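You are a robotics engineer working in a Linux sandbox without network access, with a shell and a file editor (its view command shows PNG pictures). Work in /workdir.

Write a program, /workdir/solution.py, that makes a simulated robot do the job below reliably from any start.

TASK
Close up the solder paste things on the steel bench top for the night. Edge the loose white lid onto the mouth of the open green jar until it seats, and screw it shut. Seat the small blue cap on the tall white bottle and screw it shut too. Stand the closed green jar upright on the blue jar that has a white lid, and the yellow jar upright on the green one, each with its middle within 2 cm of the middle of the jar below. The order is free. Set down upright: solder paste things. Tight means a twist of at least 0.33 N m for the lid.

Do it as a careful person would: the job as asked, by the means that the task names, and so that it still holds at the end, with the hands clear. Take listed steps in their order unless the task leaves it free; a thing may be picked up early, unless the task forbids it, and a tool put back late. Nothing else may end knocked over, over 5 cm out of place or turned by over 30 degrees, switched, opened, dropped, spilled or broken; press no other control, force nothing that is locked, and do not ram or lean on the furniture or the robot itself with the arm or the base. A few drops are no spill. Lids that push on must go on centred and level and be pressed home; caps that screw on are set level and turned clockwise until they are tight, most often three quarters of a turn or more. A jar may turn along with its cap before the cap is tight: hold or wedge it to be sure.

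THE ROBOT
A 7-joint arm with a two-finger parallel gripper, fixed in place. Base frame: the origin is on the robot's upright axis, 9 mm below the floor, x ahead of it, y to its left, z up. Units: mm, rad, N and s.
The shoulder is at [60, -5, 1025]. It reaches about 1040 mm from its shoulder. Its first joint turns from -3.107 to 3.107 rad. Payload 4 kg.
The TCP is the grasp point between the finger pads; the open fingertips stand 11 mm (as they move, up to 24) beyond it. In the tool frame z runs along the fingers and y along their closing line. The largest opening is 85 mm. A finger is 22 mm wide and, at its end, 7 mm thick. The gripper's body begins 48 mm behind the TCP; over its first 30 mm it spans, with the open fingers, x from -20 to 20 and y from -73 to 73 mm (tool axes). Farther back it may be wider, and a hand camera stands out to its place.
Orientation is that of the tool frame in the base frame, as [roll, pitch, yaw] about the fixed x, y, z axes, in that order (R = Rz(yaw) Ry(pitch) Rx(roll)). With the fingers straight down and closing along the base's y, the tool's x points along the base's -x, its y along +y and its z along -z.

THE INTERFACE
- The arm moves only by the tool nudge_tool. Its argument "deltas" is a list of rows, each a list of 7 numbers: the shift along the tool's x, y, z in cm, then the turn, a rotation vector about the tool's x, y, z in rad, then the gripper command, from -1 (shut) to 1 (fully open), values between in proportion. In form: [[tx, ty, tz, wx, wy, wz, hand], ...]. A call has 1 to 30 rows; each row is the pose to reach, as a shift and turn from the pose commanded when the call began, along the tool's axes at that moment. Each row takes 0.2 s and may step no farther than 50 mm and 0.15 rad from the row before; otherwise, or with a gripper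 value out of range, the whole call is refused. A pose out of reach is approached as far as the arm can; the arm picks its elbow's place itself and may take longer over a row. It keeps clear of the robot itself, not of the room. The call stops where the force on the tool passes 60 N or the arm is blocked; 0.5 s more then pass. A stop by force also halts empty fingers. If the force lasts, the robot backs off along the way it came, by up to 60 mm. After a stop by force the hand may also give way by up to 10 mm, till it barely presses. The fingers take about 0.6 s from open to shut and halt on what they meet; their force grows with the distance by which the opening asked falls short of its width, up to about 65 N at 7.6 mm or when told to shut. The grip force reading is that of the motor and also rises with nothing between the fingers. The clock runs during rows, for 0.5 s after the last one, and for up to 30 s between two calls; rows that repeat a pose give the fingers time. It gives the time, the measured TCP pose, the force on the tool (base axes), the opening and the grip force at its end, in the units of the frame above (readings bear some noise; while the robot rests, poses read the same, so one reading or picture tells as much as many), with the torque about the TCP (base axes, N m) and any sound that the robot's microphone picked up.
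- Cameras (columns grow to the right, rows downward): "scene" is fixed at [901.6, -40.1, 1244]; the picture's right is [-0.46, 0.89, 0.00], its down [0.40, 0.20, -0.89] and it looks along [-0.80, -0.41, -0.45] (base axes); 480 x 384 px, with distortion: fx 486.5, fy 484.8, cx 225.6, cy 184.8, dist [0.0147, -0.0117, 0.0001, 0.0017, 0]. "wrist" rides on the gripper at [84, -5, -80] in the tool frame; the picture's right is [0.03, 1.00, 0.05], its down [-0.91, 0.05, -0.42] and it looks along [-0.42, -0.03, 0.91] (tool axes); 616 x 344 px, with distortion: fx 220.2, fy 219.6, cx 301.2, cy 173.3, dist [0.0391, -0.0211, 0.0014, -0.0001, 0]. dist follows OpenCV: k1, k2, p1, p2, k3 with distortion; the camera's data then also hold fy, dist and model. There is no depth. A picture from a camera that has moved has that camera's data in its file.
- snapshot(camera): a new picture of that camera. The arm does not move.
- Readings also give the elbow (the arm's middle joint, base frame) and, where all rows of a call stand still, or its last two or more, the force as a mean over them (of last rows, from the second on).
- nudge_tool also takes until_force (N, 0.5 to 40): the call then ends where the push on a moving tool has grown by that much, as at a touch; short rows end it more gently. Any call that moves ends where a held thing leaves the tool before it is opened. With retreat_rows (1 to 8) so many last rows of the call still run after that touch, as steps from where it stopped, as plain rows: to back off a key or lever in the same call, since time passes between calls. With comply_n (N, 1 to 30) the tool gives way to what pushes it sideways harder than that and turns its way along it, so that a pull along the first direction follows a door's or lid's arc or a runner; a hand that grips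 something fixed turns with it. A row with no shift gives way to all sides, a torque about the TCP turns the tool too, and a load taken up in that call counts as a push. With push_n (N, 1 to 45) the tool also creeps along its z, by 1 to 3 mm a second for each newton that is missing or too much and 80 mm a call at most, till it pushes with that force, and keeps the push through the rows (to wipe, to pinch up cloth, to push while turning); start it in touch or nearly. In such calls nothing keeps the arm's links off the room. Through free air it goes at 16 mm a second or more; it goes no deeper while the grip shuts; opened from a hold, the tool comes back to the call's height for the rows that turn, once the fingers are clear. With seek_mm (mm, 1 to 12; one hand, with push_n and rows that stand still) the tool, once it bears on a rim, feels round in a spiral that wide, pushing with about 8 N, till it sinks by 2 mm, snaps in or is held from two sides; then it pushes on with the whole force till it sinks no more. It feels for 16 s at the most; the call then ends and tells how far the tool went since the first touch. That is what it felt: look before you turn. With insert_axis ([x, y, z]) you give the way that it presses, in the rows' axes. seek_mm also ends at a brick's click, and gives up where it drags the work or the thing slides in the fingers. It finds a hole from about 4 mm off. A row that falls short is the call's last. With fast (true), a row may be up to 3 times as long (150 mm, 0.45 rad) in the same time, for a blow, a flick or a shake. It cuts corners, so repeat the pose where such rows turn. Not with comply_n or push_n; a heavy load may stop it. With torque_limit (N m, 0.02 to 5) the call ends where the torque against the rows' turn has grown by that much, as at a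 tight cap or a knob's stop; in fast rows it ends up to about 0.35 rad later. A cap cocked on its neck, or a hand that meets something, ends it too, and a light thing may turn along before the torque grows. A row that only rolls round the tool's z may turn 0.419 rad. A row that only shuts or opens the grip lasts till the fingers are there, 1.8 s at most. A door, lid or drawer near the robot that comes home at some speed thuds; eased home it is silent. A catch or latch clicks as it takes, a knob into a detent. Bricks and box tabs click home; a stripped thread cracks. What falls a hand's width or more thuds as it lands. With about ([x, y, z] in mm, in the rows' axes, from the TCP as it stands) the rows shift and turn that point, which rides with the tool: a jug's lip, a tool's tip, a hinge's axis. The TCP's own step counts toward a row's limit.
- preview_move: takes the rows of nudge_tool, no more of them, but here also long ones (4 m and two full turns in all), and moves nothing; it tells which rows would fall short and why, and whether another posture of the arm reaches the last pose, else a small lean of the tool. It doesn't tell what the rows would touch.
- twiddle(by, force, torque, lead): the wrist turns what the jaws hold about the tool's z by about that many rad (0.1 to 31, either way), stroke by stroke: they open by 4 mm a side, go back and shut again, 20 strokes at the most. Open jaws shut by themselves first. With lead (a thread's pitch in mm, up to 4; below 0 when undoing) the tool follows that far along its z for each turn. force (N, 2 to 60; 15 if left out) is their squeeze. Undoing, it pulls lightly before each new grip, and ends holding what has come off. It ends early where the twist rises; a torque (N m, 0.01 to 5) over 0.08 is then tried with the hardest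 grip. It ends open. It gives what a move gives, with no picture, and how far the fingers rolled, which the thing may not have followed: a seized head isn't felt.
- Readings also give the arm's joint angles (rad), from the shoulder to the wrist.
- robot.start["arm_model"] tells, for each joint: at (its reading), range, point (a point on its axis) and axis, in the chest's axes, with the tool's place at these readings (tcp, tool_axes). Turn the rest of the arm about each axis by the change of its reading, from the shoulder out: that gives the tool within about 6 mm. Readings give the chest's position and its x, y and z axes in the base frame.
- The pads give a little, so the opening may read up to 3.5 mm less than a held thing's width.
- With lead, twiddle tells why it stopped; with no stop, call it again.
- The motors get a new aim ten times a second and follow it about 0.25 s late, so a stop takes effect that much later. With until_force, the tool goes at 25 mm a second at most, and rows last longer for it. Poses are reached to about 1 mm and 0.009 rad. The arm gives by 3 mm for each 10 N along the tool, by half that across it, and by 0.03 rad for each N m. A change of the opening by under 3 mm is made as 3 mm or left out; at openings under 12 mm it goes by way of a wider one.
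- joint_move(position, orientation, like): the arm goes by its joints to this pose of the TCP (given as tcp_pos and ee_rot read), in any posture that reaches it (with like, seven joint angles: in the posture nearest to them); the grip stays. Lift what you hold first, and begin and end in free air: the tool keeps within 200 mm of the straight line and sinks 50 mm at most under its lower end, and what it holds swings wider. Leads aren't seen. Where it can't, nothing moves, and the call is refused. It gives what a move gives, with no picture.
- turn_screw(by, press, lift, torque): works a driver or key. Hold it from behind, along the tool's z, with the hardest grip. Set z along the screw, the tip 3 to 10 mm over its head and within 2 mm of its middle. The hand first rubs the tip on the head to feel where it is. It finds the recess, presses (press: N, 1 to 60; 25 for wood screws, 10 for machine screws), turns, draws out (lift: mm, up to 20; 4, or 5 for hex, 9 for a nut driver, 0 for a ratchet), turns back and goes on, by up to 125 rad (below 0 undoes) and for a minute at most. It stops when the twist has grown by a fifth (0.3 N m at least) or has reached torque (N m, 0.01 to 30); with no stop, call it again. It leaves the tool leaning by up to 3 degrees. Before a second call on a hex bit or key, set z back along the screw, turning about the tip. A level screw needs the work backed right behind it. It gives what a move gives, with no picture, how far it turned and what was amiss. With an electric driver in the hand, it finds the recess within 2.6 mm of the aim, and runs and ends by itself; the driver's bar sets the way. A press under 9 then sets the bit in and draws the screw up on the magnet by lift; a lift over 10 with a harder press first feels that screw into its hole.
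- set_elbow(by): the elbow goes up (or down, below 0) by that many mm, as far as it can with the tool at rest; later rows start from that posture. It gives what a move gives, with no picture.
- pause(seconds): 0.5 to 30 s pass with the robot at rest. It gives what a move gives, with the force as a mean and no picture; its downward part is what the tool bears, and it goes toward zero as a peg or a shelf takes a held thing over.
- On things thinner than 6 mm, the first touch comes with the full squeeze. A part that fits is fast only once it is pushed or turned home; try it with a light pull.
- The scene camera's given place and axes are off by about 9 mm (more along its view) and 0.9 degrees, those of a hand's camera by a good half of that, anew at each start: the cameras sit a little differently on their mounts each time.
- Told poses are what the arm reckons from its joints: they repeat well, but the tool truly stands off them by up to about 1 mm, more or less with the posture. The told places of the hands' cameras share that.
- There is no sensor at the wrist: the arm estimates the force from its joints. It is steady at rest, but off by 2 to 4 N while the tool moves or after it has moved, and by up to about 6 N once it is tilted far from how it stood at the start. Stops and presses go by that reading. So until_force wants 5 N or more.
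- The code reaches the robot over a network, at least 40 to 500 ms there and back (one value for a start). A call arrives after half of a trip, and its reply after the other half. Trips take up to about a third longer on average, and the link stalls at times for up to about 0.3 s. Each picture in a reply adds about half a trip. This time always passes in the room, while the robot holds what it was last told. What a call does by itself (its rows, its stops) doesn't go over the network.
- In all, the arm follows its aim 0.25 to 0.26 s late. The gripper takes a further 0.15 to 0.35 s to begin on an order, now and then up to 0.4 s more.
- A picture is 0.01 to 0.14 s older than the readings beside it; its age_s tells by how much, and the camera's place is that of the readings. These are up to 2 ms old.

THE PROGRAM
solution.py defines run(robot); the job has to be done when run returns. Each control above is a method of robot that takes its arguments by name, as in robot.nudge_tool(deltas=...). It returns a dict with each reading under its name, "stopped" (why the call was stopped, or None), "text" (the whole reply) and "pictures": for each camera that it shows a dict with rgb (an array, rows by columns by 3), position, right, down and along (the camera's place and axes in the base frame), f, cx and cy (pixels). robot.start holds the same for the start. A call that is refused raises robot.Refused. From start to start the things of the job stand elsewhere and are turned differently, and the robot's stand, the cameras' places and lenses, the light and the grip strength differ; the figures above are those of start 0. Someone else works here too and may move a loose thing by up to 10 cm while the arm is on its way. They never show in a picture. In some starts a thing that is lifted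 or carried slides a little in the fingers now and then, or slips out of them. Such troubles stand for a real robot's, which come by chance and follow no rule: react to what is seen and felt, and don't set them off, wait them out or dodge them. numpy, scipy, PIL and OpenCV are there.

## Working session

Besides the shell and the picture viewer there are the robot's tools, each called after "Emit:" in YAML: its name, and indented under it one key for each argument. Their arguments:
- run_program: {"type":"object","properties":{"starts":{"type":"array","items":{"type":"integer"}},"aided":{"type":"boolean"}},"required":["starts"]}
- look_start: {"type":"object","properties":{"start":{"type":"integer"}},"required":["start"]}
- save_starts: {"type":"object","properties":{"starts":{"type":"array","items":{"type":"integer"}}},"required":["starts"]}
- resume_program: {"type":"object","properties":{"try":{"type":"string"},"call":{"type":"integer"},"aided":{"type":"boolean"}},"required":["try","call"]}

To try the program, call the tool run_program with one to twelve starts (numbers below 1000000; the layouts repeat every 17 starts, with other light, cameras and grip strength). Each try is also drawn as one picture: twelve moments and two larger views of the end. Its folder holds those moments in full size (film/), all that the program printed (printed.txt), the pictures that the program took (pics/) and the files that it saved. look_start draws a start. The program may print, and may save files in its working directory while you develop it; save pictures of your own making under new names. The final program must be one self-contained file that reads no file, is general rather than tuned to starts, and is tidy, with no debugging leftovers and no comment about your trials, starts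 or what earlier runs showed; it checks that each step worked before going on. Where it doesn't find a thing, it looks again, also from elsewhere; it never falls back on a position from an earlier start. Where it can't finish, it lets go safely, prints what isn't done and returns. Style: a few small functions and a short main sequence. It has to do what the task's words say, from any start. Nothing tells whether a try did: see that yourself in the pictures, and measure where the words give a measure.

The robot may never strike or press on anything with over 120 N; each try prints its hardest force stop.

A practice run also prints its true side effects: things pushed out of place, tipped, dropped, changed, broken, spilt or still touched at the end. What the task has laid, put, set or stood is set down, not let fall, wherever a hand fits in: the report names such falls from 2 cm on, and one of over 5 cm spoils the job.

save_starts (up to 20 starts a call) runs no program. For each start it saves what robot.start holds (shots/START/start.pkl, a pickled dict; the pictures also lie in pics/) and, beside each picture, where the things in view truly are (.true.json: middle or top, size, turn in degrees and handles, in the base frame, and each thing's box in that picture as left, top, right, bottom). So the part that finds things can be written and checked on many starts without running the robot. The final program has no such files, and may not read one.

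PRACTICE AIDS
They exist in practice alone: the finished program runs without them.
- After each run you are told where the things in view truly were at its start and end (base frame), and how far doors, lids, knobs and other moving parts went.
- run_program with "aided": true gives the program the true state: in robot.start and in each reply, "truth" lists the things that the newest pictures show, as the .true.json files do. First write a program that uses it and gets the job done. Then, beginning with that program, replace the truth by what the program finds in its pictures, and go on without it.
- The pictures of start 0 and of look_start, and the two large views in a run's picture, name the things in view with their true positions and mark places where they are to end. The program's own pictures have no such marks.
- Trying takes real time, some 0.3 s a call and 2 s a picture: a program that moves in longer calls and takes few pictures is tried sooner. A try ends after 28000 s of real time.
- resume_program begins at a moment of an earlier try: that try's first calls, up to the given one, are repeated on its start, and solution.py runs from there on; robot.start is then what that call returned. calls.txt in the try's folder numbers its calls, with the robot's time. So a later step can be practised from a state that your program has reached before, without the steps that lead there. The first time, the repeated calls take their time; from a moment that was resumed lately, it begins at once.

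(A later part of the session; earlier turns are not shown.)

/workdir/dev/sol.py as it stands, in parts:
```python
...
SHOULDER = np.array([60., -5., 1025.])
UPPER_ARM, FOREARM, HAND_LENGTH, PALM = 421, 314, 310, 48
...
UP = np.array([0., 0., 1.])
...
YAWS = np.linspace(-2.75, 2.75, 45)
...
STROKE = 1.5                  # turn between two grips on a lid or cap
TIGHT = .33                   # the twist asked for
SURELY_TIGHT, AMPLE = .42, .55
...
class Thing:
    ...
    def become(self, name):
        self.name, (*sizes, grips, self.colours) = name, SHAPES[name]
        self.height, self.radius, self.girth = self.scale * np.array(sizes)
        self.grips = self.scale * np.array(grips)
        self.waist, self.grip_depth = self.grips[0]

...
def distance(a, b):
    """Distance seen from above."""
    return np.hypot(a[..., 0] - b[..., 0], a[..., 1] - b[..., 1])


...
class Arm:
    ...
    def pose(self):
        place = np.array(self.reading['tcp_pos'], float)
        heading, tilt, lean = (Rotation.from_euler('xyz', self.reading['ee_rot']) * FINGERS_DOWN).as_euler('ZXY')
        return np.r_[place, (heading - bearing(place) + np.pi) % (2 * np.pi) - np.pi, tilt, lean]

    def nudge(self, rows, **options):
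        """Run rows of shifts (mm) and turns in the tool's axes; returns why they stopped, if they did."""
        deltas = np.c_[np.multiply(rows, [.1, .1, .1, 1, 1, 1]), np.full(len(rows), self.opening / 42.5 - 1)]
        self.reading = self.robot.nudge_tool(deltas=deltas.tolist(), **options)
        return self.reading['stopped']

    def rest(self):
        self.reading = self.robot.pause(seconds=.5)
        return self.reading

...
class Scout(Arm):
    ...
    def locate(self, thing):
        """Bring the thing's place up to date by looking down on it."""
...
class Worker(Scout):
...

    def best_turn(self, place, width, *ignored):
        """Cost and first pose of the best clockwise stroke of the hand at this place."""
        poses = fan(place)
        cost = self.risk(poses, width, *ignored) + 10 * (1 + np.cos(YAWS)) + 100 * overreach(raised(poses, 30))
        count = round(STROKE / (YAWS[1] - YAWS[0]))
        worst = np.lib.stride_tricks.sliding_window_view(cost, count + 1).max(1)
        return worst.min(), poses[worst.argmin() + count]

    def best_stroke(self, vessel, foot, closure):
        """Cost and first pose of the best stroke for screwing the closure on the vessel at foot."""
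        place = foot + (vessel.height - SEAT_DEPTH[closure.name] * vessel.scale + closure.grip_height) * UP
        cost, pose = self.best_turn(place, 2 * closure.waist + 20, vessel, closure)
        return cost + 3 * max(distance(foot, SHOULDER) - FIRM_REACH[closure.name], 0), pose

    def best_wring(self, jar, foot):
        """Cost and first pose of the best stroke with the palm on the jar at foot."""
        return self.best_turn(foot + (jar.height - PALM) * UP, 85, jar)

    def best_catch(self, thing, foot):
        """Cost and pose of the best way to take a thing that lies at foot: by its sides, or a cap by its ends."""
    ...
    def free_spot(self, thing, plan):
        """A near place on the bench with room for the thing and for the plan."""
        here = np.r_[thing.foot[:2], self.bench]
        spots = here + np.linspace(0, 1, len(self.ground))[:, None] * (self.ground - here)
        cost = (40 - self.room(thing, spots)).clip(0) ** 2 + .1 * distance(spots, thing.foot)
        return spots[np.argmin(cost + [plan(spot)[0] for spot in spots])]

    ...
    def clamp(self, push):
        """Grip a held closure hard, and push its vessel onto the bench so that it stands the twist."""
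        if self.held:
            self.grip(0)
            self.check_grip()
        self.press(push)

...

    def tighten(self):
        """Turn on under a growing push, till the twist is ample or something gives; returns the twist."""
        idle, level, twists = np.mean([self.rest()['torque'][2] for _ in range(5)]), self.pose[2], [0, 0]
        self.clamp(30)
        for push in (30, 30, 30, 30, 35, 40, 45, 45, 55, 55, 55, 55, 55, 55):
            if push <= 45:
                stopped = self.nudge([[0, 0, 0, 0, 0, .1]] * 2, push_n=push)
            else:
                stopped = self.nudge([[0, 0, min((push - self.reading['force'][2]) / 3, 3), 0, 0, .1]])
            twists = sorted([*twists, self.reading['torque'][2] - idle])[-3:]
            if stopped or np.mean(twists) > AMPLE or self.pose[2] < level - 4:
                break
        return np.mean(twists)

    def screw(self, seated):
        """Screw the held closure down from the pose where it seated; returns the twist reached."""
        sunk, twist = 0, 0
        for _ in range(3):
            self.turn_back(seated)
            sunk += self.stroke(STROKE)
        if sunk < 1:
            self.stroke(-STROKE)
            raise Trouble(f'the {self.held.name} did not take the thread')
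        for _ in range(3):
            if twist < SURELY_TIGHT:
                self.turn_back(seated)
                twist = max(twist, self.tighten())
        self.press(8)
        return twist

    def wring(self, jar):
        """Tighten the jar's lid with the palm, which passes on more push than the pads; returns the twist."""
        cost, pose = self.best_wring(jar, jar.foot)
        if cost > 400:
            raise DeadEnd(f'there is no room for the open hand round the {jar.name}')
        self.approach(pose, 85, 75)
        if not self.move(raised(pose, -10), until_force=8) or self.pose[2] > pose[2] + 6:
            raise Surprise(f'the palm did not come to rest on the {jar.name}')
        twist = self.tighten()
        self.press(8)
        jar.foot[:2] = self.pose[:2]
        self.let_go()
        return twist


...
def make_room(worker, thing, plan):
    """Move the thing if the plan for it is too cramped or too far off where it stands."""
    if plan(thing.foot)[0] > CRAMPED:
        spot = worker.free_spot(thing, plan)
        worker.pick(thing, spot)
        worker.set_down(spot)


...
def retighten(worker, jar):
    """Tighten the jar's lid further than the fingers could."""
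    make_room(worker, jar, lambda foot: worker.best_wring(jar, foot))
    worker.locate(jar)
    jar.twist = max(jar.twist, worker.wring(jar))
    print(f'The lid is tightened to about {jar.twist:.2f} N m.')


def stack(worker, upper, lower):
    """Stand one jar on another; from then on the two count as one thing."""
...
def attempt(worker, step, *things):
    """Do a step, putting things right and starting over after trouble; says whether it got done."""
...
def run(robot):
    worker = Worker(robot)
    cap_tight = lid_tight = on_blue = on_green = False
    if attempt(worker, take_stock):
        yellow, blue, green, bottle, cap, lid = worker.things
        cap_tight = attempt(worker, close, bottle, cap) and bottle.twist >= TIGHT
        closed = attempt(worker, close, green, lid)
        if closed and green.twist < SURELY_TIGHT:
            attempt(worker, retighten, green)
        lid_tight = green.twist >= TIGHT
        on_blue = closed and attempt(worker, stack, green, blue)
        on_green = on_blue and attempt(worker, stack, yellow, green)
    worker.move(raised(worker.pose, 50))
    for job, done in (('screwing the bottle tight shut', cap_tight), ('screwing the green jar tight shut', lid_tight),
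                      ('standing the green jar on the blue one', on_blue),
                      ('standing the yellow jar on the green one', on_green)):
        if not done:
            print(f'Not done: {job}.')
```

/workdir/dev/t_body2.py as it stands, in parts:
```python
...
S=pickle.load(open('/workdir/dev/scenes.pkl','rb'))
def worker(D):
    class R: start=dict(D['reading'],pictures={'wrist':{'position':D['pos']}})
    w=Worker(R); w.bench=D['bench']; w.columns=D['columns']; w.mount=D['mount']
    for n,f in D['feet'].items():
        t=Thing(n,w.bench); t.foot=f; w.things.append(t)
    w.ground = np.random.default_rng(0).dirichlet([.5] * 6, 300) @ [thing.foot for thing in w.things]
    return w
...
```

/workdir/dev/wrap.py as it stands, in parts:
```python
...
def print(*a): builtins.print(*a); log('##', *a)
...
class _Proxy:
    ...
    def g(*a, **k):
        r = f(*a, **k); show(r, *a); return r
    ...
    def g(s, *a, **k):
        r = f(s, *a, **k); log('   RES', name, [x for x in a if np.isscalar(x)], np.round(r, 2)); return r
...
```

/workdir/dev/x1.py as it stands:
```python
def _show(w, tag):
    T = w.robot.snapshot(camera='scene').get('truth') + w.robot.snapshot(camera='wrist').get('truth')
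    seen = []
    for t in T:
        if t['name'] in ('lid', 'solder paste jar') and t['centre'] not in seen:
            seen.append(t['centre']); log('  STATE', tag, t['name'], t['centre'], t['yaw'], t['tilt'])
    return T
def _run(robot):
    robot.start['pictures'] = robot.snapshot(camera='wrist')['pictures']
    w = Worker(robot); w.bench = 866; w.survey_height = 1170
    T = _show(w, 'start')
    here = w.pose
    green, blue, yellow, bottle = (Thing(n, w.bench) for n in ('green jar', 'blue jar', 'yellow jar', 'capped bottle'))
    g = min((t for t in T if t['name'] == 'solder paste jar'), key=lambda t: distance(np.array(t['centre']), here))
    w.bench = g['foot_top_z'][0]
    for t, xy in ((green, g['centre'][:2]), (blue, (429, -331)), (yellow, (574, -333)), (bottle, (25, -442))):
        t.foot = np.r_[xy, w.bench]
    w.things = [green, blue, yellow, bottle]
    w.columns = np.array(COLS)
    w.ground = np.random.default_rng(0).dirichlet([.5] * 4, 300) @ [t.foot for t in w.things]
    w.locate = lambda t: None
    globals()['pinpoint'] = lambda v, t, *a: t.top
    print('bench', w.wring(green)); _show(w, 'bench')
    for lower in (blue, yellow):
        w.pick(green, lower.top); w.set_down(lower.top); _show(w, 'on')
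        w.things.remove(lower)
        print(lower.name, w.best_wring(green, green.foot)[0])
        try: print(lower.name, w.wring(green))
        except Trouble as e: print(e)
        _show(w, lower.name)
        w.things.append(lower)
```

Emit:
resume_program:
  try: "034_start159"
  call: 399
  aided: true

```text
start 159: the program ran to its end; ended at 1003 s after 134 calls; force stops 0; side effects: the hand isn't clear of bench paste/cap; picture: runs/036_start159/film.png
truly, at the start (base frame, mm): solder paste jar middle [371.0, -526.0, 905.0], turned 74.0 degrees; alcohol bottle middle [26.0, -441.0, 975.0], turned 114.0 degrees; solder paste jar middle [429.0, -331.0, 905.0], turned -178.0 degrees; solder paste jar middle [574.0, -333.0, 905.0], turned 8.0 degrees; lid middle [135.0, -326.0, 878.0], turned 38.0 degrees; lid middle [195.0, -474.0, 874.0], turned -8.0 degrees; viscometer power switch middle [66.0, -684.0, 916.0], turned to 0.0 degrees (shut 0.0, open 90.0)
truly, at the end (base frame, mm): solder paste jar middle [575.0, -337.0, 986.0], turned -32.0 degrees; alcohol bottle middle [25.0, -442.0, 975.0], turned 79.0 degrees; solder paste jar middle [430.0, -331.0, 905.0], turned -178.0 degrees; solder paste jar middle [574.0, -333.0, 905.0], turned 7.0 degrees; lid middle [575.0, -337.0, 1021.0], turned -154.0 degrees; lid middle [574.0, -333.0, 939.0], turned 7.0 degrees; lid middle [430.0, -331.0, 939.0], turned -178.0 degrees; paste mixer power switch middle [620.0, -578.0, 916.0], turned to 0.0 degrees (shut 0.0, open 90.0); paste mixer time dial middle [512.0, -588.0, 916.0], turned to 0.0 degrees (shut 0.0, open 180.0); paste mixer start button middle [406.0, -605.0, 922.0], slid to -0.0 (shut 0.0, open 4.0); paste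 mixer lid middle [527.0, -744.0, 1092.0], turned to -0.0 degrees (shut 0.0, open 85.0)
truly, parts that move: viscometer power switch turns from 0 (shut) to 90 (open) degrees: 0 at the start, 0 to 0 on the way, 0 at the end; paste mixer start button slides from 0 (shut) to 4 (open) mm: -0 at the start, -0 to -0 on the way, -0 at the end; paste mixer time dial turns from 0 (shut) to 180 (open) degrees: 0 at the start, 0 to 0 on the way, 0 at the end; paste mixer power switch turns from 0 (shut) to 90 (open) degrees: 0 at the start, 0 to 0 on the way, 0 at the end; paste mixer lid turns from 0 (shut) to 85 (open) degrees: -0 at the start, -0 to -0 on the way, -0 at the end; spatulas drawer slides from 0 (shut) to 392 (open) mm: 0 at the start, 0 to 0 on the way, 0 at the end
bench 0.3006666666666667
blue jar 13.153223623952686
blue jar 0.48533333333333334
yellow jar 13.153223623952686
yellow jar 0.4633333333333334
```

```bash
cd /workdir && cp dev/sol.py solution.py; d=$(ls -d runs/036*); grep -E "STATE|tighten|##|Error|Trace" $d/log.txt | sed 's/q7.*ez [0-9]*//; s/wring>//' | cut -c1-150
```

```text
  STATE start solder paste jar [383.0, -455.0, 905.0] 170.0 0
  STATE start solder paste jar [430.0, -331.0, 905.0] -178.0 0
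  STATE start solder paste jar [574.0, -333.0, 905.0] 8.0 0
  STATE start lid [383.0, -455.0, 939.0] 49.0 0
  STATE start lid [430.0, -331.0, 939.0] -178.0 0
  STATE start lid [574.0, -333.0, 939.0] 8.0 0
t831 _run>tighten>clamp>press 8 382.6 -456.9 898.5 | -1.25 0.006 -0.017 F 0.2 1.2 29.5 Tz 0.07 w 86.0 g 1.5  
t832 _run>tighten 2 382.9 -456.6 898.6 | -1.34 0.004 -0.014 F 1.1 1.3 31.3 Tz 0.13 w 86.0 g 1.1  
t834 _run>tighten 2 382.7 -456.4 898.7 | -1.44 0.004 -0.009 F 0.4 0.9 30.7 Tz 0.2 w 86.0 g 1.5  
t835 _run>tighten 2 383.0 -456.7 898.7 | -1.55 0.004 -0.010 F 0.7 -0.3 31.3 Tz 0.21 w 86.0 g 1.5  
t836 _run>tighten 2 382.9 -456.8 898.7 | -1.64 0.005 -0.009 F 2.5 -1.5 29.2 Tz 0.2 w 86.0 g 1.3  
t838 _run>tighten 2 382.9 -457.1 898.7 | -1.74 0.007 -0.009 F 1.9 -1.4 35.0 Tz 0.29 w 86.0 g 1.4  
t839 _run>tighten 2 382.8 -457.1 898.7 | -1.84 0.011 -0.007 F 2.0 -0.8 39.1 Tz 0.24 w 86.0 g 1.3  
t840 _run>tighten 2 383.1 -457.9 898.6 | -1.94 0.018 -0.002 F 0.9 2.6 44.8 Tz 0.25 w 86.5 g 2.5  
t842 _run>tighten 2 383.5 -458.4 898.6 | -2.04 0.016 -0.005 F 1.0 -0.3 44.8 Tz 0.24 w 86.5 g 2.1  
t843 _run>tighten 1 384.0 -458.7 898.4 | -2.14 0.020 0.004 F 0.2 0.1 48.2 Tz 0.26 w 86.5 g 1.9  
t844 _run>tighten 1 384.4 -459.2 898.4 | -2.24 0.020 0.003 F 1.6 1.1 52.3 Tz 0.32 w 86.5 g 2.1  
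t845 _run>tighten 1 384.4 -459.5 898.2 | -2.34 0.018 0.009 F 1.8 1.5 54.6 Tz 0.33 w 86.5 g 2.0  
t846 _run>tighten 1 384.7 -459.9 898.2 | -2.44 0.016 0.012 F 0.9 2.9 55.0 Tz 0.36 w 86.5 g 1.7  
t847 _run>tighten 1 384.4 -460.0 898.2 | -2.54 0.016 0.009 F 1.2 3.0 53.7 Tz 0.31 w 86.5 g 1.6  
t848 _run>tighten 1 384.5 -460.3 898.5 | -2.63 0.015 0.012 F 0.7 3.3 55.6 Tz 0.26 w 86.5 g 2.2  
   RES tighten [] 0.3
## bench 0.3006666666666667
  STATE bench solder paste jar [383.0, -457.0, 905.0] 91.0 0
  STATE bench solder paste jar [430.0, -331.0, 905.0] -178.0 0
  STATE bench solder paste jar [574.0, -333.0, 905.0] 8.0 0
  STATE bench lid [383.0, -457.0, 939.0] -30.0 0
  STATE bench lid [430.0, -331.0, 939.0] -178.0 0
  STATE bench lid [574.0, -333.0, 939.0] 8.0 0
  STATE on solder paste jar [431.0, -332.0, 986.0] 105.0 0
  STATE on solder paste jar [430.0, -331.0, 905.0] -178.0 0
  STATE on solder paste jar [574.0, -333.0, 905.0] 8.0 0
  STATE on lid [431.0, -332.0, 1021.0] -17.0 0
  STATE on lid [430.0, -331.0, 939.0] -178.0 0
  STATE on lid [574.0, -333.0, 939.0] 8.0 0
  STATE on lid [25.0, -442.0, 1076.0] 161.0 0
## blue jar 13.153223623952686
t905 _run>tighten>clamp>press 8 430.8 -332.4 980.0 | -1.25 0.016 -0.002 F 2.2 1.8 30.2 Tz -0.02 w 85.7 g 0.1  
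t906 _run>tighten 2 430.9 -332.5 980.0 | -1.34 0.016 -0.005 F 1.9 0.9 30.3 Tz 0.15 w 85.7 g 0.5  
t908 _run>tighten 2 430.9 -332.7 980.0 | -1.44 0.016 -0.004 F 2.1 1.1 31.2 Tz 0.13 w 86.0 g 0.5  
t909 _run>tighten 2 430.9 -332.7 980.0 | -1.54 0.014 -0.001 F 1.6 0.4 31.1 Tz 0.2 w 86.0 g 0.1  
t910 _run>tighten 2 430.7 -332.8 980.0 | -1.64 0.015 0.000 F 1.7 0.4 28.5 Tz 0.19 w 86.0 g 0.1  
t912 _run>tighten 2 430.9 -333.3 980.0 | -1.74 0.014 0.002 F 0.8 0.2 32.2 Tz 0.15 w 86.0 g 0.2  
t913 _run>tighten 2 431.0 -333.5 979.9 | -1.83 0.016 0.005 F 0.6 1.4 39.1 Tz 0.22 w 85.7 g 0.3  
t914 _run>tighten 2 431.2 -333.6 979.9 | -1.93 0.016 0.009 F -0.2 0.5 43.3 Tz 0.31 w 86.0 g 0.2  
t916 _run>tighten 2 431.1 -334.1 980.0 | -2.04 0.016 0.007 F -1.2 -0.1 44.2 Tz 0.37 w 86.0 g 0.6  
t917 _run>tighten 1 431.8 -334.4 979.7 | -2.13 0.016 0.013 F -0.6 0.7 48.3 Tz 0.39 w 86.0 g 1.1  
t918 _run>tighten 1 431.7 -334.9 979.7 | -2.23 0.016 0.019 F 0.7 0.7 53.4 Tz 0.47 w 86.0 g 0.0  
t919 _run>tighten 1 431.6 -335.1 979.8 | -2.33 0.016 0.016 F 0.2 0.5 52.4 Tz 0.48 w 86.0 g 0.4  
t920 _run>tighten 1 431.7 -335.4 979.8 | -2.43 0.016 0.021 F -0.6 1.7 54.0 Tz 0.44 w 86.0 g 1.0  
t921 _run>tighten 1 432.0 -335.5 979.8 | -2.53 0.012 0.022 F 1.8 -1.0 52.7 Tz 0.35 w 86.0 g 0.9  
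t922 _run>tighten 1 432.8 -336.0 979.7 | -2.63 0.011 0.026 F 0.1 -1.2 55.5 Tz 0.41 w 86.0 g 0.4  
   RES tighten [] 0.49
## blue jar 0.48533333333333334
  STATE blue jar solder paste jar [432.0, -335.0, 986.0] 27.0 0
  STATE blue jar solder paste jar [430.0, -331.0, 905.0] -178.0 0
  STATE blue jar solder paste jar [574.0, -333.0, 905.0] 8.0 0
  STATE blue jar lid [432.0, -335.0, 1021.0] -95.0 0
  STATE blue jar lid [430.0, -331.0, 939.0] -178.0 0
  STATE blue jar lid [574.0, -333.0, 939.0] 8.0 0
  STATE blue jar lid [25.0, -442.0, 1076.0] 161.0 0
  STATE on solder paste jar [575.0, -333.0, 986.0] 35.0 0
  STATE on solder paste jar [430.0, -331.0, 905.0] -178.0 0
  STATE on solder paste jar [574.0, -333.0, 905.0] 8.0 0
  STATE on lid [575.0, -333.0, 1021.0] -86.0 0
  STATE on lid [574.0, -333.0, 939.0] 8.0 0
  STATE on lid [430.0, -331.0, 939.0] -178.0 0
## yellow jar 13.153223623952686
t979 _run>tighten>clamp>press 8 575.2 -333.3 980.0 | -1.25 0.011 -0.002 F 2.9 0.5 30.2 Tz -0.11 w 86.0 g 0.9  
t980 _run>tighten 2 575.3 -333.7 980.1 | -1.34 0.008 -0.003 F 2.4 1.1 31.5 Tz 0.11 w 86.0 g 0.9  
t982 _run>tighten 2 574.6 -334.3 980.0 | -1.44 0.007 -0.002 F 2.9 0.2 29.5 Tz 0.11 w 86.0 g 1.4  
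t983 _run>tighten 2 574.4 -334.5 980.0 | -1.54 0.007 -0.002 F 1.5 0.8 28.3 Tz 0.12 w 86.0 g 1.3  
t984 _run>tighten 2 574.5 -334.8 979.9 | -1.64 0.009 0.000 F 0.0 0.1 29.1 Tz 0.08 w 86.0 g 1.0  
t986 _run>tighten 2 574.5 -334.6 979.9 | -1.74 0.009 0.002 F 1.3 -0.5 33.2 Tz 0.14 w 86.5 g 1.5  
t987 _run>tighten 2 574.5 -334.8 979.9 | -1.84 0.011 0.004 F 1.2 0.3 37.3 Tz 0.26 w 86.5 g 1.5  
t988 _run>tighten 2 574.5 -335.3 979.9 | -1.94 0.018 0.009 F 1.4 1.1 42.9 Tz 0.33 w 86.5 g 2.1  
t989 _run>tighten 2 576.1 -335.5 979.8 | -2.04 0.016 0.010 F 2.2 0.5 43.6 Tz 0.35 w 86.5 g 2.2  
t990 _run>tighten 1 576.3 -335.8 979.8 | -2.14 0.018 0.012 F -0.8 1.2 48.4 Tz 0.44 w 86.5 g 1.7  
t992 _run>tighten 1 576.2 -336.6 979.6 | -2.23 0.018 0.017 F 1.2 -0.8 51.1 Tz 0.29 w 86.5 g 2.4  
t993 _run>tighten 1 575.8 -337.0 979.6 | -2.33 0.016 0.016 F 0.8 1.7 53.2 Tz 0.32 w 86.8 g 2.0  
t994 _run>tighten 1 575.9 -337.5 980.9 | -2.43 0.012 0.016 F 1.9 2.4 3.1 Tz -0.11 w 85.1 g 0.4  stopped in row 1: the arm was blocked (hand on somethi
   RES tighten [] 0.46
## yellow jar 0.4633333333333334
  STATE yellow jar solder paste jar [575.0, -337.0, 986.0] -32.0 0
  STATE yellow jar solder paste jar [430.0, -331.0, 905.0] -178.0 0
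  STATE yellow jar solder paste jar [574.0, -333.0, 905.0] 7.0 0
  STATE yellow jar lid [575.0, -337.0, 1021.0] -154.0 0
  STATE yellow jar lid [574.0, -333.0, 939.0] 7.0 0
  STATE yellow jar lid [430.0, -331.0, 939.0] -178.0 0
```

```bash
cd /workdir && python - <<'EOF'
s=open('dev/sol.py').read()
def rep(a,b):
    global s
    assert s.count(a)==1,a
    s=s.replace(a,b)
rep('''    def tighten(self):
        """Turn on under a growing push, till the twist is ample or something gives; returns the twist."""
        idle, level, twists = np.mean([self.rest()['torque'][2] for _ in range(5)]), self.pose[2], [0, 0]
        self.clamp(30)
        for push in (30, 30, 30, 30, 35, 40, 45, 45, 55, 55, 55, 55, 55, 55):
            if push <= 45:
                stopped = self.nudge([[0, 0, 0, 0, 0, .1]] * 2, push_n=push)
            else:
                stopped = self.nudge([[0, 0, min((push - self.reading['force'][2]) / 3, 3), 0, 0, .1]])
''','''    def tighten(self, turn):
        """Turn this far under a growing push, or till the twist is ample or something gives; returns the twist."""
        idle, level, twists = np.mean([self.rest()['torque'][2] for _ in range(5)]), self.pose[2], [0, 0]
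        step = turn / len(PUSHES)
        self.clamp(PUSHES[0])
        for push in PUSHES:
            if push <= 45:
                stopped = self.nudge([[0, 0, 0, 0, 0, step]] * 2, push_n=push)
            else:
                stopped = self.nudge([[0, 0, min((push - self.reading['force'][2]) / 3, 3), 0, 0, step]])
''')
rep("twist = max(twist, self.tighten())","twist = max(twist, self.tighten(STROKE))")
rep("        twist = self.tighten()\n","        twist = self.tighten(WRING)\n")
rep('''TIGHT = .33 ''','''WRING = .42                   # turn under the palm; small, as a jar below may turn along
PUSHES = (30, 30, 30, 30, 35, 40, 45, 45, 55, 55, 55, 55, 55, 55)
TIGHT = .33 ''')
rep('''    def best_wring(self, jar, foot):
        """Cost and first pose of the best stroke with the palm on the jar at foot."""
        return self.best_turn(foot + (jar.height - PALM) * UP, 85, jar)

''','')
rep("self.best_wring(jar, jar.foot)","self.best_turn(jar.top - PALM * UP, WRING, 85, jar)")
rep('''    def best_turn(self, place, width, *ignored):
        """Cost and first pose of the best clockwise stroke of the hand at this place."""''','''    def best_turn(self, place, turn, width, *ignored):
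        """Cost and first pose of the best way to turn the hand this far clockwise at this place."""''')
rep("count = round(STROKE / (YAWS[1] - YAWS[0]))","count = round(turn / (YAWS[1] - YAWS[0]))")
rep("self.best_turn(place, 2 * closure.waist + 20, vessel, closure)","self.best_turn(place, STROKE, 2 * closure.waist + 20, vessel, closure)")
rep('''    """Tighten the jar's lid further than the fingers could."""
    make_room(worker, jar, lambda foot: worker.best_wring(jar, foot))
    worker.locate(jar)
''','''    """Tighten the jar's lid further; a jar that turns along on steel may hold better on another jar."""
    worker.locate(jar)
''')
rep('''        lid_tight = green.twist >= TIGHT
        on_blue = closed and attempt(worker, stack, green, blue)
''','''        on_blue = closed and attempt(worker, stack, green, blue)
        if on_blue and green.twist < SURELY_TIGHT:
            attempt(worker, retighten, green)
        lid_tight = green.twist >= TIGHT
''')
open('dev/sol.py','w').write(s)
x=open('dev/x1.py').read()
i=x.index("    print('bench', w.wring")
x=x[:i]+'''    retighten(w, green); _show(w, 'bench')
    stack(w, green, blue); _show(w, 'on')
    for _ in range(3):
        green.twist = 0
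        retighten(w, green); _show(w, 'blue')
'''
open('dev/x2.py','w').write(x)
EOF
awk 'length>120' dev/sol.py; cat > dev/t_wr.py <<'EOF'
from t_body2 import *
for st,D in sorted(S.items(),key=lambda k:int(k[0])%17):
    w=worker(D); y,b,g,bo,cap,lid=w.things
    plan=lambda f:w.best_stroke(g,f,lid)
    if plan(g.foot)[0]>150: g.foot=w.free_spot(g,plan)
    w.things.remove(cap); w.things.remove(lid); g.become('green jar')
    c1,p1=w.best_turn(g.top-PALM*UP,WRING,85,g)
    w.things.remove(b); g.foot=b.foot; g.height*=2
    c2,p2=w.best_turn(g.top-PALM*UP,WRING,85,g)
    print(f'{st:>4} L{int(st)%17:2} bench {c1:5.0f} yaw {p1[3]:.2f} | stack {c2:5.0f} yaw {p2[3]:.2f} r {distance(b.foot,SHOULDER):.0f}')
EOF
(cd dev && timeout 500 python t_wr.py); cat dev/sol.py dev/wrap.py dev/cols6.py dev/x2.py > solution.py
```

```text
 102 L 0 bench     3 yaw -2.38 | stack     3 yaw -2.38 r 511
  17 L 0 bench     3 yaw -2.38 | stack     3 yaw -2.38 r 511
  18 L 1 bench     3 yaw -2.38 | stack     3 yaw -2.38 r 470
   1 L 1 bench     3 yaw -2.38 | stack     3 yaw -2.38 r 472
 103 L 1 bench     3 yaw -2.38 | stack     3 yaw -2.38 r 470
 104 L 2 bench     3 yaw -2.38 | stack     3 yaw -2.38 r 526
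   3 L 3 bench     3 yaw -2.38 | stack     3 yaw -2.38 r 520
 105 L 3 bench     3 yaw -2.38 | stack     3 yaw -2.38 r 523
  37 L 3 bench     3 yaw -2.38 | stack     3 yaw -2.38 r 522
 106 L 4 bench     3 yaw -2.38 | stack     3 yaw -2.38 r 580
   4 L 4 bench     3 yaw -2.38 | stack     3 yaw -2.38 r 582
  38 L 4 bench     5 yaw -2.12 | stack     3 yaw -2.38 r 580
   5 L 5 bench    11 yaw -1.50 | stack     3 yaw -2.38 r 519
 124 L 5 bench    11 yaw -1.50 | stack     3 yaw -2.38 r 519
 107 L 5 bench    11 yaw -1.50 | stack     3 yaw -2.38 r 519
  22 L 5 bench    11 yaw -1.50 | stack     3 yaw -2.38 r 519
 108 L 6 bench     3 yaw -2.38 | stack     3 yaw -2.38 r 492
  23 L 6 bench     3 yaw -2.38 | stack     3 yaw -2.38 r 492
 109 L 7 bench     3 yaw -2.38 | stack     3 yaw -2.38 r 515
  41 L 7 bench     6 yaw -2.00 | stack     3 yaw -2.38 r 517
 110 L 8 bench     3 yaw -2.38 | stack     3 yaw -2.38 r 602
  42 L 8 bench     3 yaw -2.38 | stack     3 yaw -2.38 r 605
   9 L 9 bench     3 yaw -2.38 | stack     3 yaw -2.38 r 514
 111 L 9 bench     3 yaw -2.38 | stack     3 yaw -2.38 r 514
  43 L 9 bench     3 yaw -2.38 | stack     3 yaw -2.38 r 514
 112 L10 bench     3 yaw -2.38 | stack     3 yaw -2.38 r 600
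  28 L11 bench     3 yaw -2.38 | stack     3 yaw -2.38 r 593
  12 L12 bench     3 yaw -2.38 | stack     3 yaw -2.38 r 531
 115 L13 bench     3 yaw -2.38 | stack     3 yaw -2.38 r 493
  30 L13 bench     3 yaw -2.38 | stack     3 yaw -2.38 r 491
  48 L14 bench     3 yaw -2.38 | stack     3 yaw -2.38 r 514
  16 L16 bench     3 yaw -2.38 | stack     3 yaw -2.38 r 501
 101 L16 bench     3 yaw -2.38 | stack     3 yaw -2.38 r 501
  50 L16 bench     3 yaw -2.38 | stack     3 yaw -2.38 r 501
```

Emit:
resume_program:
  try: "034_start159"
  call: 399
  aided: true

```text
start 159: the program ran to its end; ended at 1032 s after 158 calls; force stops 0; side effects: the hand isn't clear of bench paste/cap; picture: runs/037_start159/film.png
truly, at the start (base frame, mm): solder paste jar middle [371.0, -526.0, 905.0], turned 74.0 degrees; alcohol bottle middle [26.0, -441.0, 975.0], turned 114.0 degrees; solder paste jar middle [429.0, -331.0, 905.0], turned -178.0 degrees; solder paste jar middle [574.0, -333.0, 905.0], turned 8.0 degrees; lid middle [135.0, -326.0, 878.0], turned 38.0 degrees; lid middle [195.0, -474.0, 874.0], turned -8.0 degrees; viscometer power switch middle [66.0, -684.0, 916.0], turned to 0.0 degrees (shut 0.0, open 90.0)
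truly, at the end (base frame, mm): solder paste jar middle [432.0, -337.0, 986.0], turned 93.0 degrees; alcohol bottle middle [25.0, -442.0, 975.0], turned 79.0 degrees; solder paste jar middle [430.0, -331.0, 905.0], turned -179.0 degrees; solder paste jar middle [574.0, -333.0, 905.0], turned 8.0 degrees; lid middle [432.0, -337.0, 1021.0], turned -29.0 degrees; lid middle [430.0, -331.0, 939.0], turned -179.0 degrees; lid middle [574.0, -333.0, 939.0], turned 8.0 degrees; paste mixer time dial middle [512.0, -588.0, 916.0], turned to 0.0 degrees (shut 0.0, open 180.0); paste mixer start button middle [406.0, -605.0, 922.0], slid to -0.0 (shut 0.0, open 4.0); paste mixer power switch middle [620.0, -578.0, 916.0], turned to 0.0 degrees (shut 0.0, open 90.0); paste mixer lid middle [527.0, -744.0, 1092.0], turned to -0.0 degrees (shut 0.0, open 85.0); lid middle [25.0, -442.0, 1076.0], turned 161.0 degrees
truly, parts that move: viscometer power switch turns from 0 (shut) to 90 (open) degrees: 0 at the start, 0 to 0 on the way, 0 at the end; paste mixer start button slides from 0 (shut) to 4 (open) mm: -0 at the start, -0 to -0 on the way, -0 at the end; paste mixer time dial turns from 0 (shut) to 180 (open) degrees: 0 at the start, 0 to 0 on the way, 0 at the end; paste mixer power switch turns from 0 (shut) to 90 (open) degrees: 0 at the start, 0 to 0 on the way, 0 at the end; paste mixer lid turns from 0 (shut) to 85 (open) degrees: -0 at the start, -0 to -0 on the way, -0 at the end; spatulas drawer slides from 0 (shut) to 392 (open) mm: 0 at the start, 0 to 0 on the way, 0 at the end
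The lid is tightened to about 0.37 N m.
The green jar stands on the blue jar, 0 mm off its middle.
The lid is tightened to about 0.36 N m.
The lid is tightened to about 0.46 N m.
The lid is tightened to about 0.28 N m.
```

```bash
cd /workdir && cp dev/sol.py solution.py; d=$(ls -d runs/037*); grep -E "STATE|tighten>|tighten [0-9]|wring>press|##|Error|Trace" $d/log.txt | grep -v "574.0\|locate\|approach\|let_go" | sed 's/ w 8.*ez [0-9]*//; s/_run>retighten>wring>//' | cut -c1-150
```

```text
  STATE start solder paste jar [383.0, -455.0, 905.0] 170.0 0
  STATE start solder paste jar [430.0, -331.0, 905.0] -178.0 0
  STATE start lid [383.0, -455.0, 939.0] 49.0 0
  STATE start lid [430.0, -331.0, 939.0] -178.0 0
t824 move 3 384.0 -455.1 899.4 | -2.00 0.004 0.007 F 3.9 0.6 0.9 Tz -0.03 stopped in row 3: the force on the tool changed by as much a
t833 tighten>clamp>press 8 384.3 -455.9 898.7 | -2.00 0.007 0.011 F 2.8 0.8 30.3 Tz -0.05 
t835 tighten 2 384.4 -455.9 898.7 | -2.02 0.005 0.010 F 2.4 1.2 30.0 Tz 0.14 
t836 tighten 2 384.6 -456.1 898.7 | -2.05 0.004 0.011 F 1.6 0.8 29.0 Tz 0.14 
t837 tighten 2 384.7 -456.3 898.7 | -2.09 0.004 0.011 F 3.0 0.9 31.0 Tz 0.17 
t838 tighten 2 384.6 -456.4 898.7 | -2.11 0.002 0.010 F 3.5 0.4 29.7 Tz 0.16 
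t840 tighten 2 384.4 -456.7 898.8 | -2.15 0.006 0.012 F 1.6 1.2 34.1 Tz 0.13 
t841 tighten 2 384.4 -456.9 898.8 | -2.17 0.006 0.010 F 1.2 1.9 38.2 Tz 0.17 
t842 tighten 2 384.7 -457.4 898.6 | -2.20 0.009 0.014 F 0.8 3.2 44.4 Tz 0.2 
t844 tighten 2 384.9 -457.8 898.6 | -2.23 0.011 0.012 F 1.7 3.1 44.3 Tz 0.25 
t845 tighten 1 385.3 -458.0 898.5 | -2.26 0.011 0.016 F 2.1 2.6 49.9 Tz 0.32 
t846 tighten 1 385.6 -458.5 898.4 | -2.29 0.013 0.018 F 1.1 3.3 52.1 Tz 0.34 
t847 tighten 1 385.8 -458.7 898.4 | -2.32 0.011 0.021 F 0.6 4.6 52.8 Tz 0.31 
t848 tighten 1 386.0 -459.1 898.4 | -2.35 0.011 0.023 F 1.9 3.0 53.8 Tz 0.35 
t849 tighten 1 386.0 -459.4 898.4 | -2.38 0.009 0.016 F 1.2 3.6 55.5 Tz 0.33 
t850 tighten 1 386.1 -459.6 898.4 | -2.40 0.009 0.019 F 1.6 3.1 55.4 Tz 0.32 
t853 press 8 383.4 -456.1 899.4 | -2.41 -0.013 -0.018 F 1.0 1.2 8.8 Tz -0.06 
## The lid is tightened to about 0.37 N m.
  STATE bench solder paste jar [383.0, -456.0, 905.0] 147.0 0
  STATE bench solder paste jar [430.0, -331.0, 905.0] -178.0 0
  STATE bench lid [383.0, -456.0, 939.0] 26.0 0
  STATE bench lid [430.0, -331.0, 939.0] -178.0 0
## The green jar stands on the blue jar, 0 mm off its middle.
  STATE on solder paste jar [429.0, -331.0, 986.0] 160.0 0
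  STATE on solder paste jar [430.0, -331.0, 905.0] -178.0 0
  STATE on lid [429.0, -331.0, 1021.0] 39.0 0
  STATE on lid [430.0, -331.0, 939.0] -178.0 0
t902 move 3 428.8 -331.5 980.8 | -2.37 -0.006 0.002 F 3.1 0.6 1.4 Tz 0.04 stopped in row 3: the force on the tool changed by as much a
t912 tighten>clamp>press 8 429.5 -331.3 979.9 | -2.37 0.004 0.012 F 2.7 -0.2 29.9 Tz 0.03 
t913 tighten 2 429.6 -331.4 980.0 | -2.39 0.002 0.014 F 2.7 0.3 30.4 Tz 0.24 
t914 tighten 2 429.5 -331.3 980.0 | -2.42 -0.000 0.009 F 1.8 1.2 30.5 Tz 0.23 
t916 tighten 2 429.8 -331.4 980.0 | -2.46 0.002 0.012 F 1.6 -0.9 29.6 Tz 0.3 
t917 tighten 2 429.8 -331.4 980.0 | -2.48 0.002 0.014 F 1.6 -0.7 30.3 Tz 0.27 
t918 tighten 2 429.8 -331.4 980.0 | -2.51 0.002 0.012 F 1.3 0.6 35.0 Tz 0.3 
t920 tighten 2 430.3 -331.7 980.0 | -2.54 0.002 0.019 F 0.5 1.8 39.1 Tz 0.34 
t921 tighten 2 430.4 -332.0 979.9 | -2.57 0.004 0.021 F 0.1 2.3 43.3 Tz 0.33 
t922 tighten 2 431.0 -332.1 979.9 | -2.60 0.005 0.021 F -0.7 2.0 45.5 Tz 0.36 
t924 tighten 1 431.3 -332.4 979.8 | -2.62 0.005 0.024 F -0.9 2.8 48.2 Tz 0.32 
t925 tighten 1 431.3 -333.0 979.8 | -2.66 0.005 0.028 F 0.2 2.2 53.0 Tz 0.4 
t926 tighten 1 431.4 -333.1 979.8 | -2.69 0.005 0.024 F 0.2 2.5 54.0 Tz 0.38 
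t927 tighten 1 431.8 -333.4 979.8 | -2.72 0.002 0.030 F -0.1 3.5 55.1 Tz 0.42 
t928 tighten 1 431.6 -333.5 979.8 | -2.75 0.002 0.022 F 0.7 2.4 54.1 Tz 0.37 
t929 tighten 1 431.6 -333.6 979.7 | -2.78 0.002 0.025 F 0.2 2.7 54.6 Tz 0.36 
t932 press 8 429.9 -332.5 980.5 | -2.78 -0.009 -0.016 F 0.7 1.0 7.6 Tz -0.01 
## The lid is tightened to about 0.36 N m.
  STATE blue solder paste jar [431.0, -333.0, 986.0] 138.0 0
  STATE blue solder paste jar [430.0, -331.0, 905.0] -178.0 0
  STATE blue lid [431.0, -333.0, 1021.0] 16.0 0
  STATE blue lid [430.0, -331.0, 939.0] -178.0 0
  STATE blue lid [25.0, -442.0, 1076.0] 161.0 0
t950 move 3 430.8 -333.1 980.6 | -2.38 0.006 0.003 F 2.2 1.4 -2.2 Tz -0.06 stopped in row 3: the force on the tool changed by as much a
t959 tighten>clamp>press 8 430.6 -333.3 980.1 | -2.38 0.007 0.016 F 0.9 2.9 29.9 Tz -0.01 
t960 tighten 2 430.6 -333.3 980.1 | -2.39 0.009 0.017 F 1.8 1.7 29.9 Tz 0.19 
t962 tighten 2 430.6 -333.4 980.1 | -2.43 0.009 0.016 F 2.2 2.0 30.8 Tz 0.3 
t963 tighten 2 430.5 -333.5 980.1 | -2.45 0.011 0.017 F 2.3 1.4 30.9 Tz 0.31 
t964 tighten 2 430.6 -333.6 980.1 | -2.49 0.009 0.016 F 2.7 0.9 31.5 Tz 0.3 
t966 tighten 2 430.8 -333.7 980.0 | -2.52 0.009 0.020 F 1.5 1.1 35.3 Tz 0.22 
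t967 tighten 2 430.7 -333.9 980.1 | -2.54 0.009 0.019 F 0.5 2.7 40.6 Tz 0.27 
t968 tighten 2 431.1 -334.1 980.0 | -2.57 0.009 0.021 F 1.1 3.7 45.4 Tz 0.29 
t969 tighten 2 431.5 -334.3 979.9 | -2.61 0.009 0.023 F 2.1 3.3 44.9 Tz 0.27 
t970 tighten 1 431.7 -334.5 979.9 | -2.63 0.007 0.024 F 3.4 2.1 47.3 Tz 0.28 
t972 tighten 1 431.9 -334.8 979.8 | -2.66 0.007 0.030 F 1.9 3.4 52.3 Tz 0.3 
t973 tighten 1 431.8 -335.0 979.5 | -2.69 0.007 0.026 F 1.2 3.6 53.4 Tz 0.35 
t974 tighten 1 432.0 -335.3 979.5 | -2.72 0.008 0.026 F 1.3 3.2 54.0 Tz 0.39 
t975 tighten 1 432.2 -335.5 979.5 | -2.75 0.006 0.030 F 2.7 1.4 54.0 Tz 0.43 
t976 tighten 1 432.1 -335.5 979.7 | -2.78 0.004 0.026 F 3.2 2.0 54.3 Tz 0.38 
t979 press 8 430.2 -334.5 980.7 | -2.79 -0.016 -0.019 F 2.8 1.6 8.7 Tz -0.12 
## The lid is tightened to about 0.46 N m.
  STATE blue solder paste jar [432.0, -335.0, 986.0] 115.0 0
  STATE blue solder paste jar [430.0, -331.0, 905.0] -179.0 0
  STATE blue lid [432.0, -335.0, 1021.0] -7.0 0
  STATE blue lid [430.0, -331.0, 939.0] -179.0 0
  STATE blue lid [25.0, -442.0, 1076.0] 161.0 0
t996 move 3 431.4 -335.1 980.5 | -2.38 0.002 0.005 F 4.3 0.0 0.2 Tz 0.06 stopped in row 3: the force on the tool changed by as much a
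t1006 tighten>clamp>press 8 431.2 -335.1 980.1 | -2.37 0.011 0.016 F 2.9 2.2 30.2 Tz 0.1 
t1007 tighten 2 431.3 -335.1 980.1 | -2.39 0.011 0.018 F 2.7 2.1 30.1 Tz 0.17 
t1008 tighten 2 431.3 -335.4 980.1 | -2.42 0.011 0.017 F 3.2 1.9 30.4 Tz 0.18 
t1010 tighten 2 431.2 -335.6 980.1 | -2.45 0.011 0.017 F 3.5 2.5 30.0 Tz 0.21 
t1011 tighten 2 431.1 -335.6 980.1 | -2.48 0.009 0.018 F 3.3 1.1 29.7 Tz 0.19 
t1012 tighten 2 431.0 -336.2 980.1 | -2.51 0.011 0.021 F 2.5 1.8 35.0 Tz 0.19 
t1013 tighten 2 431.0 -336.4 980.0 | -2.54 0.011 0.019 F 0.7 2.6 38.4 Tz 0.24 
t1015 tighten 2 431.5 -336.6 980.0 | -2.57 0.011 0.028 F 0.1 3.1 44.9 Tz 0.19 
t1016 tighten 2 431.7 -336.7 979.9 | -2.60 0.012 0.028 F -0.4 3.2 44.2 Tz 0.2 
t1017 tighten 1 431.9 -337.0 979.9 | -2.62 0.013 0.028 F -0.5 4.3 49.0 Tz 0.27 
t1018 tighten 1 432.1 -337.2 979.9 | -2.66 0.015 0.032 F -1.0 2.1 52.4 Tz 0.33 
t1019 tighten 1 432.3 -337.2 979.7 | -2.68 0.013 0.030 F -0.8 1.5 53.5 Tz 0.26 
t1020 tighten 1 432.4 -337.4 979.7 | -2.72 0.012 0.030 F -1.3 2.3 54.2 Tz 0.23 
t1022 tighten 1 432.7 -337.6 979.6 | -2.74 0.011 0.032 F -1.4 3.7 56.3 Tz 0.24 
t1023 tighten 1 432.8 -337.7 979.7 | -2.78 0.013 0.030 F -2.1 3.6 55.4 Tz 0.4 
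t1025 press 8 431.1 -336.3 980.6 | -2.78 -0.011 -0.023 F 1.2 2.8 8.0 Tz 0.01 
## The lid is tightened to about 0.28 N m.
  STATE blue solder paste jar [432.0, -337.0, 986.0] 93.0 0
  STATE blue solder paste jar [430.0, -331.0, 905.0] -179.0 0
  STATE blue lid [432.0, -337.0, 1021.0] -29.0 0
  STATE blue lid [430.0, -331.0, 939.0] -179.0 0
  STATE blue lid [25.0, -442.0, 1076.0] 161.0 0
```

```bash
cd /workdir && python - <<'EOF'
s=open('dev/sol.py').read()
def rep(a,b):
    global s
    assert s.count(a)==1,a
    s=s.replace(a,b)
rep('''        closed = attempt(worker, close, green, lid)
        if closed and green.twist < SURELY_TIGHT:
            attempt(worker, retighten, green)
        on_blue = closed and attempt(worker, stack, green, blue)
        if on_blue and green.twist < SURELY_TIGHT:
''','''        on_blue = attempt(worker, close, green, lid) and attempt(worker, stack, green, blue)
        if on_blue and green.twist < AMPLE:
''')
rep('''"""Tighten the jar's lid further; a jar that turns along on steel may hold better on another jar."""''',
    '''"""Tighten the lid of a stacked jar, which turns along less easily there than on the steel."""''')
open('dev/sol.py','w').write(s)
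EOF
cp dev/sol.py solution.py; cp dev/sol.py dev/sol_v8.py; python -c "import solution"; diff dev/sol_v7.py solution.py; awk 'length>120' solution.py
```

```text
27a28,29
> WRING = .42                   # turn under the palm; small, as a jar below may turn along
> PUSHES = (30, 30, 30, 30, 35, 40, 45, 45, 55, 55, 55, 55, 55, 55)
613,614c615,616
<     def best_turn(self, place, width, *ignored):
<         """Cost and first pose of the best clockwise stroke of the hand at this place."""
---
>     def best_turn(self, place, turn, width, *ignored):
>         """Cost and first pose of the best way to turn the hand this far clockwise at this place."""
617c619
<         count = round(STROKE / (YAWS[1] - YAWS[0]))
---
>         count = round(turn / (YAWS[1] - YAWS[0]))
624c626
<         cost, pose = self.best_turn(place, 2 * closure.waist + 20, vessel, closure)
---
>         cost, pose = self.best_turn(place, STROKE, 2 * closure.waist + 20, vessel, closure)
627,630d628
<     def best_wring(self, jar, foot):
<         """Cost and first pose of the best stroke with the palm on the jar at foot."""
<         return self.best_turn(foot + (jar.height - PALM) * UP, 85, jar)
< 
799,800c797,798
<     def tighten(self):
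<         """Turn on under a growing push, till the twist is ample or something gives; returns the twist."""
---
>     def tighten(self, turn):
>         """Turn this far under a growing push, or till the twist is ample or something gives; returns the twist."""
802,803c800,802
<         self.clamp(30)
<         for push in (30, 30, 30, 30, 35, 40, 45, 45, 55, 55, 55, 55, 55, 55):
---
>         step = turn / len(PUSHES)
>         self.clamp(PUSHES[0])
>         for push in PUSHES:
805c804
<                 stopped = self.nudge([[0, 0, 0, 0, 0, .1]] * 2, push_n=push)
---
>                 stopped = self.nudge([[0, 0, 0, 0, 0, step]] * 2, push_n=push)
807c806
<                 stopped = self.nudge([[0, 0, min((push - self.reading['force'][2]) / 3, 3), 0, 0, .1]])
---
>                 stopped = self.nudge([[0, 0, min((push - self.reading['force'][2]) / 3, 3), 0, 0, step]])
825c824
<                 twist = max(twist, self.tighten())
---
>                 twist = max(twist, self.tighten(STROKE))
831c830
<         cost, pose = self.best_wring(jar, jar.foot)
---
>         cost, pose = self.best_turn(jar.top - PALM * UP, WRING, 85, jar)
837c836
<         twist = self.tighten()
---
>         twist = self.tighten(WRING)
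880,881c879
<     """Tighten the jar's lid further than the fingers could."""
<     make_room(worker, jar, lambda foot: worker.best_wring(jar, foot))
---
>     """Tighten the lid of a stacked jar, which turns along less easily there than on the steel."""
967,968c965,966
<         closed = attempt(worker, close, green, lid)
<         if closed and green.twist < SURELY_TIGHT:
---
>         on_blue = attempt(worker, close, green, lid) and attempt(worker, stack, green, blue)
>         if on_blue and green.twist < AMPLE:
971d968
<         on_blue = closed and attempt(worker, stack, green, blue)
```

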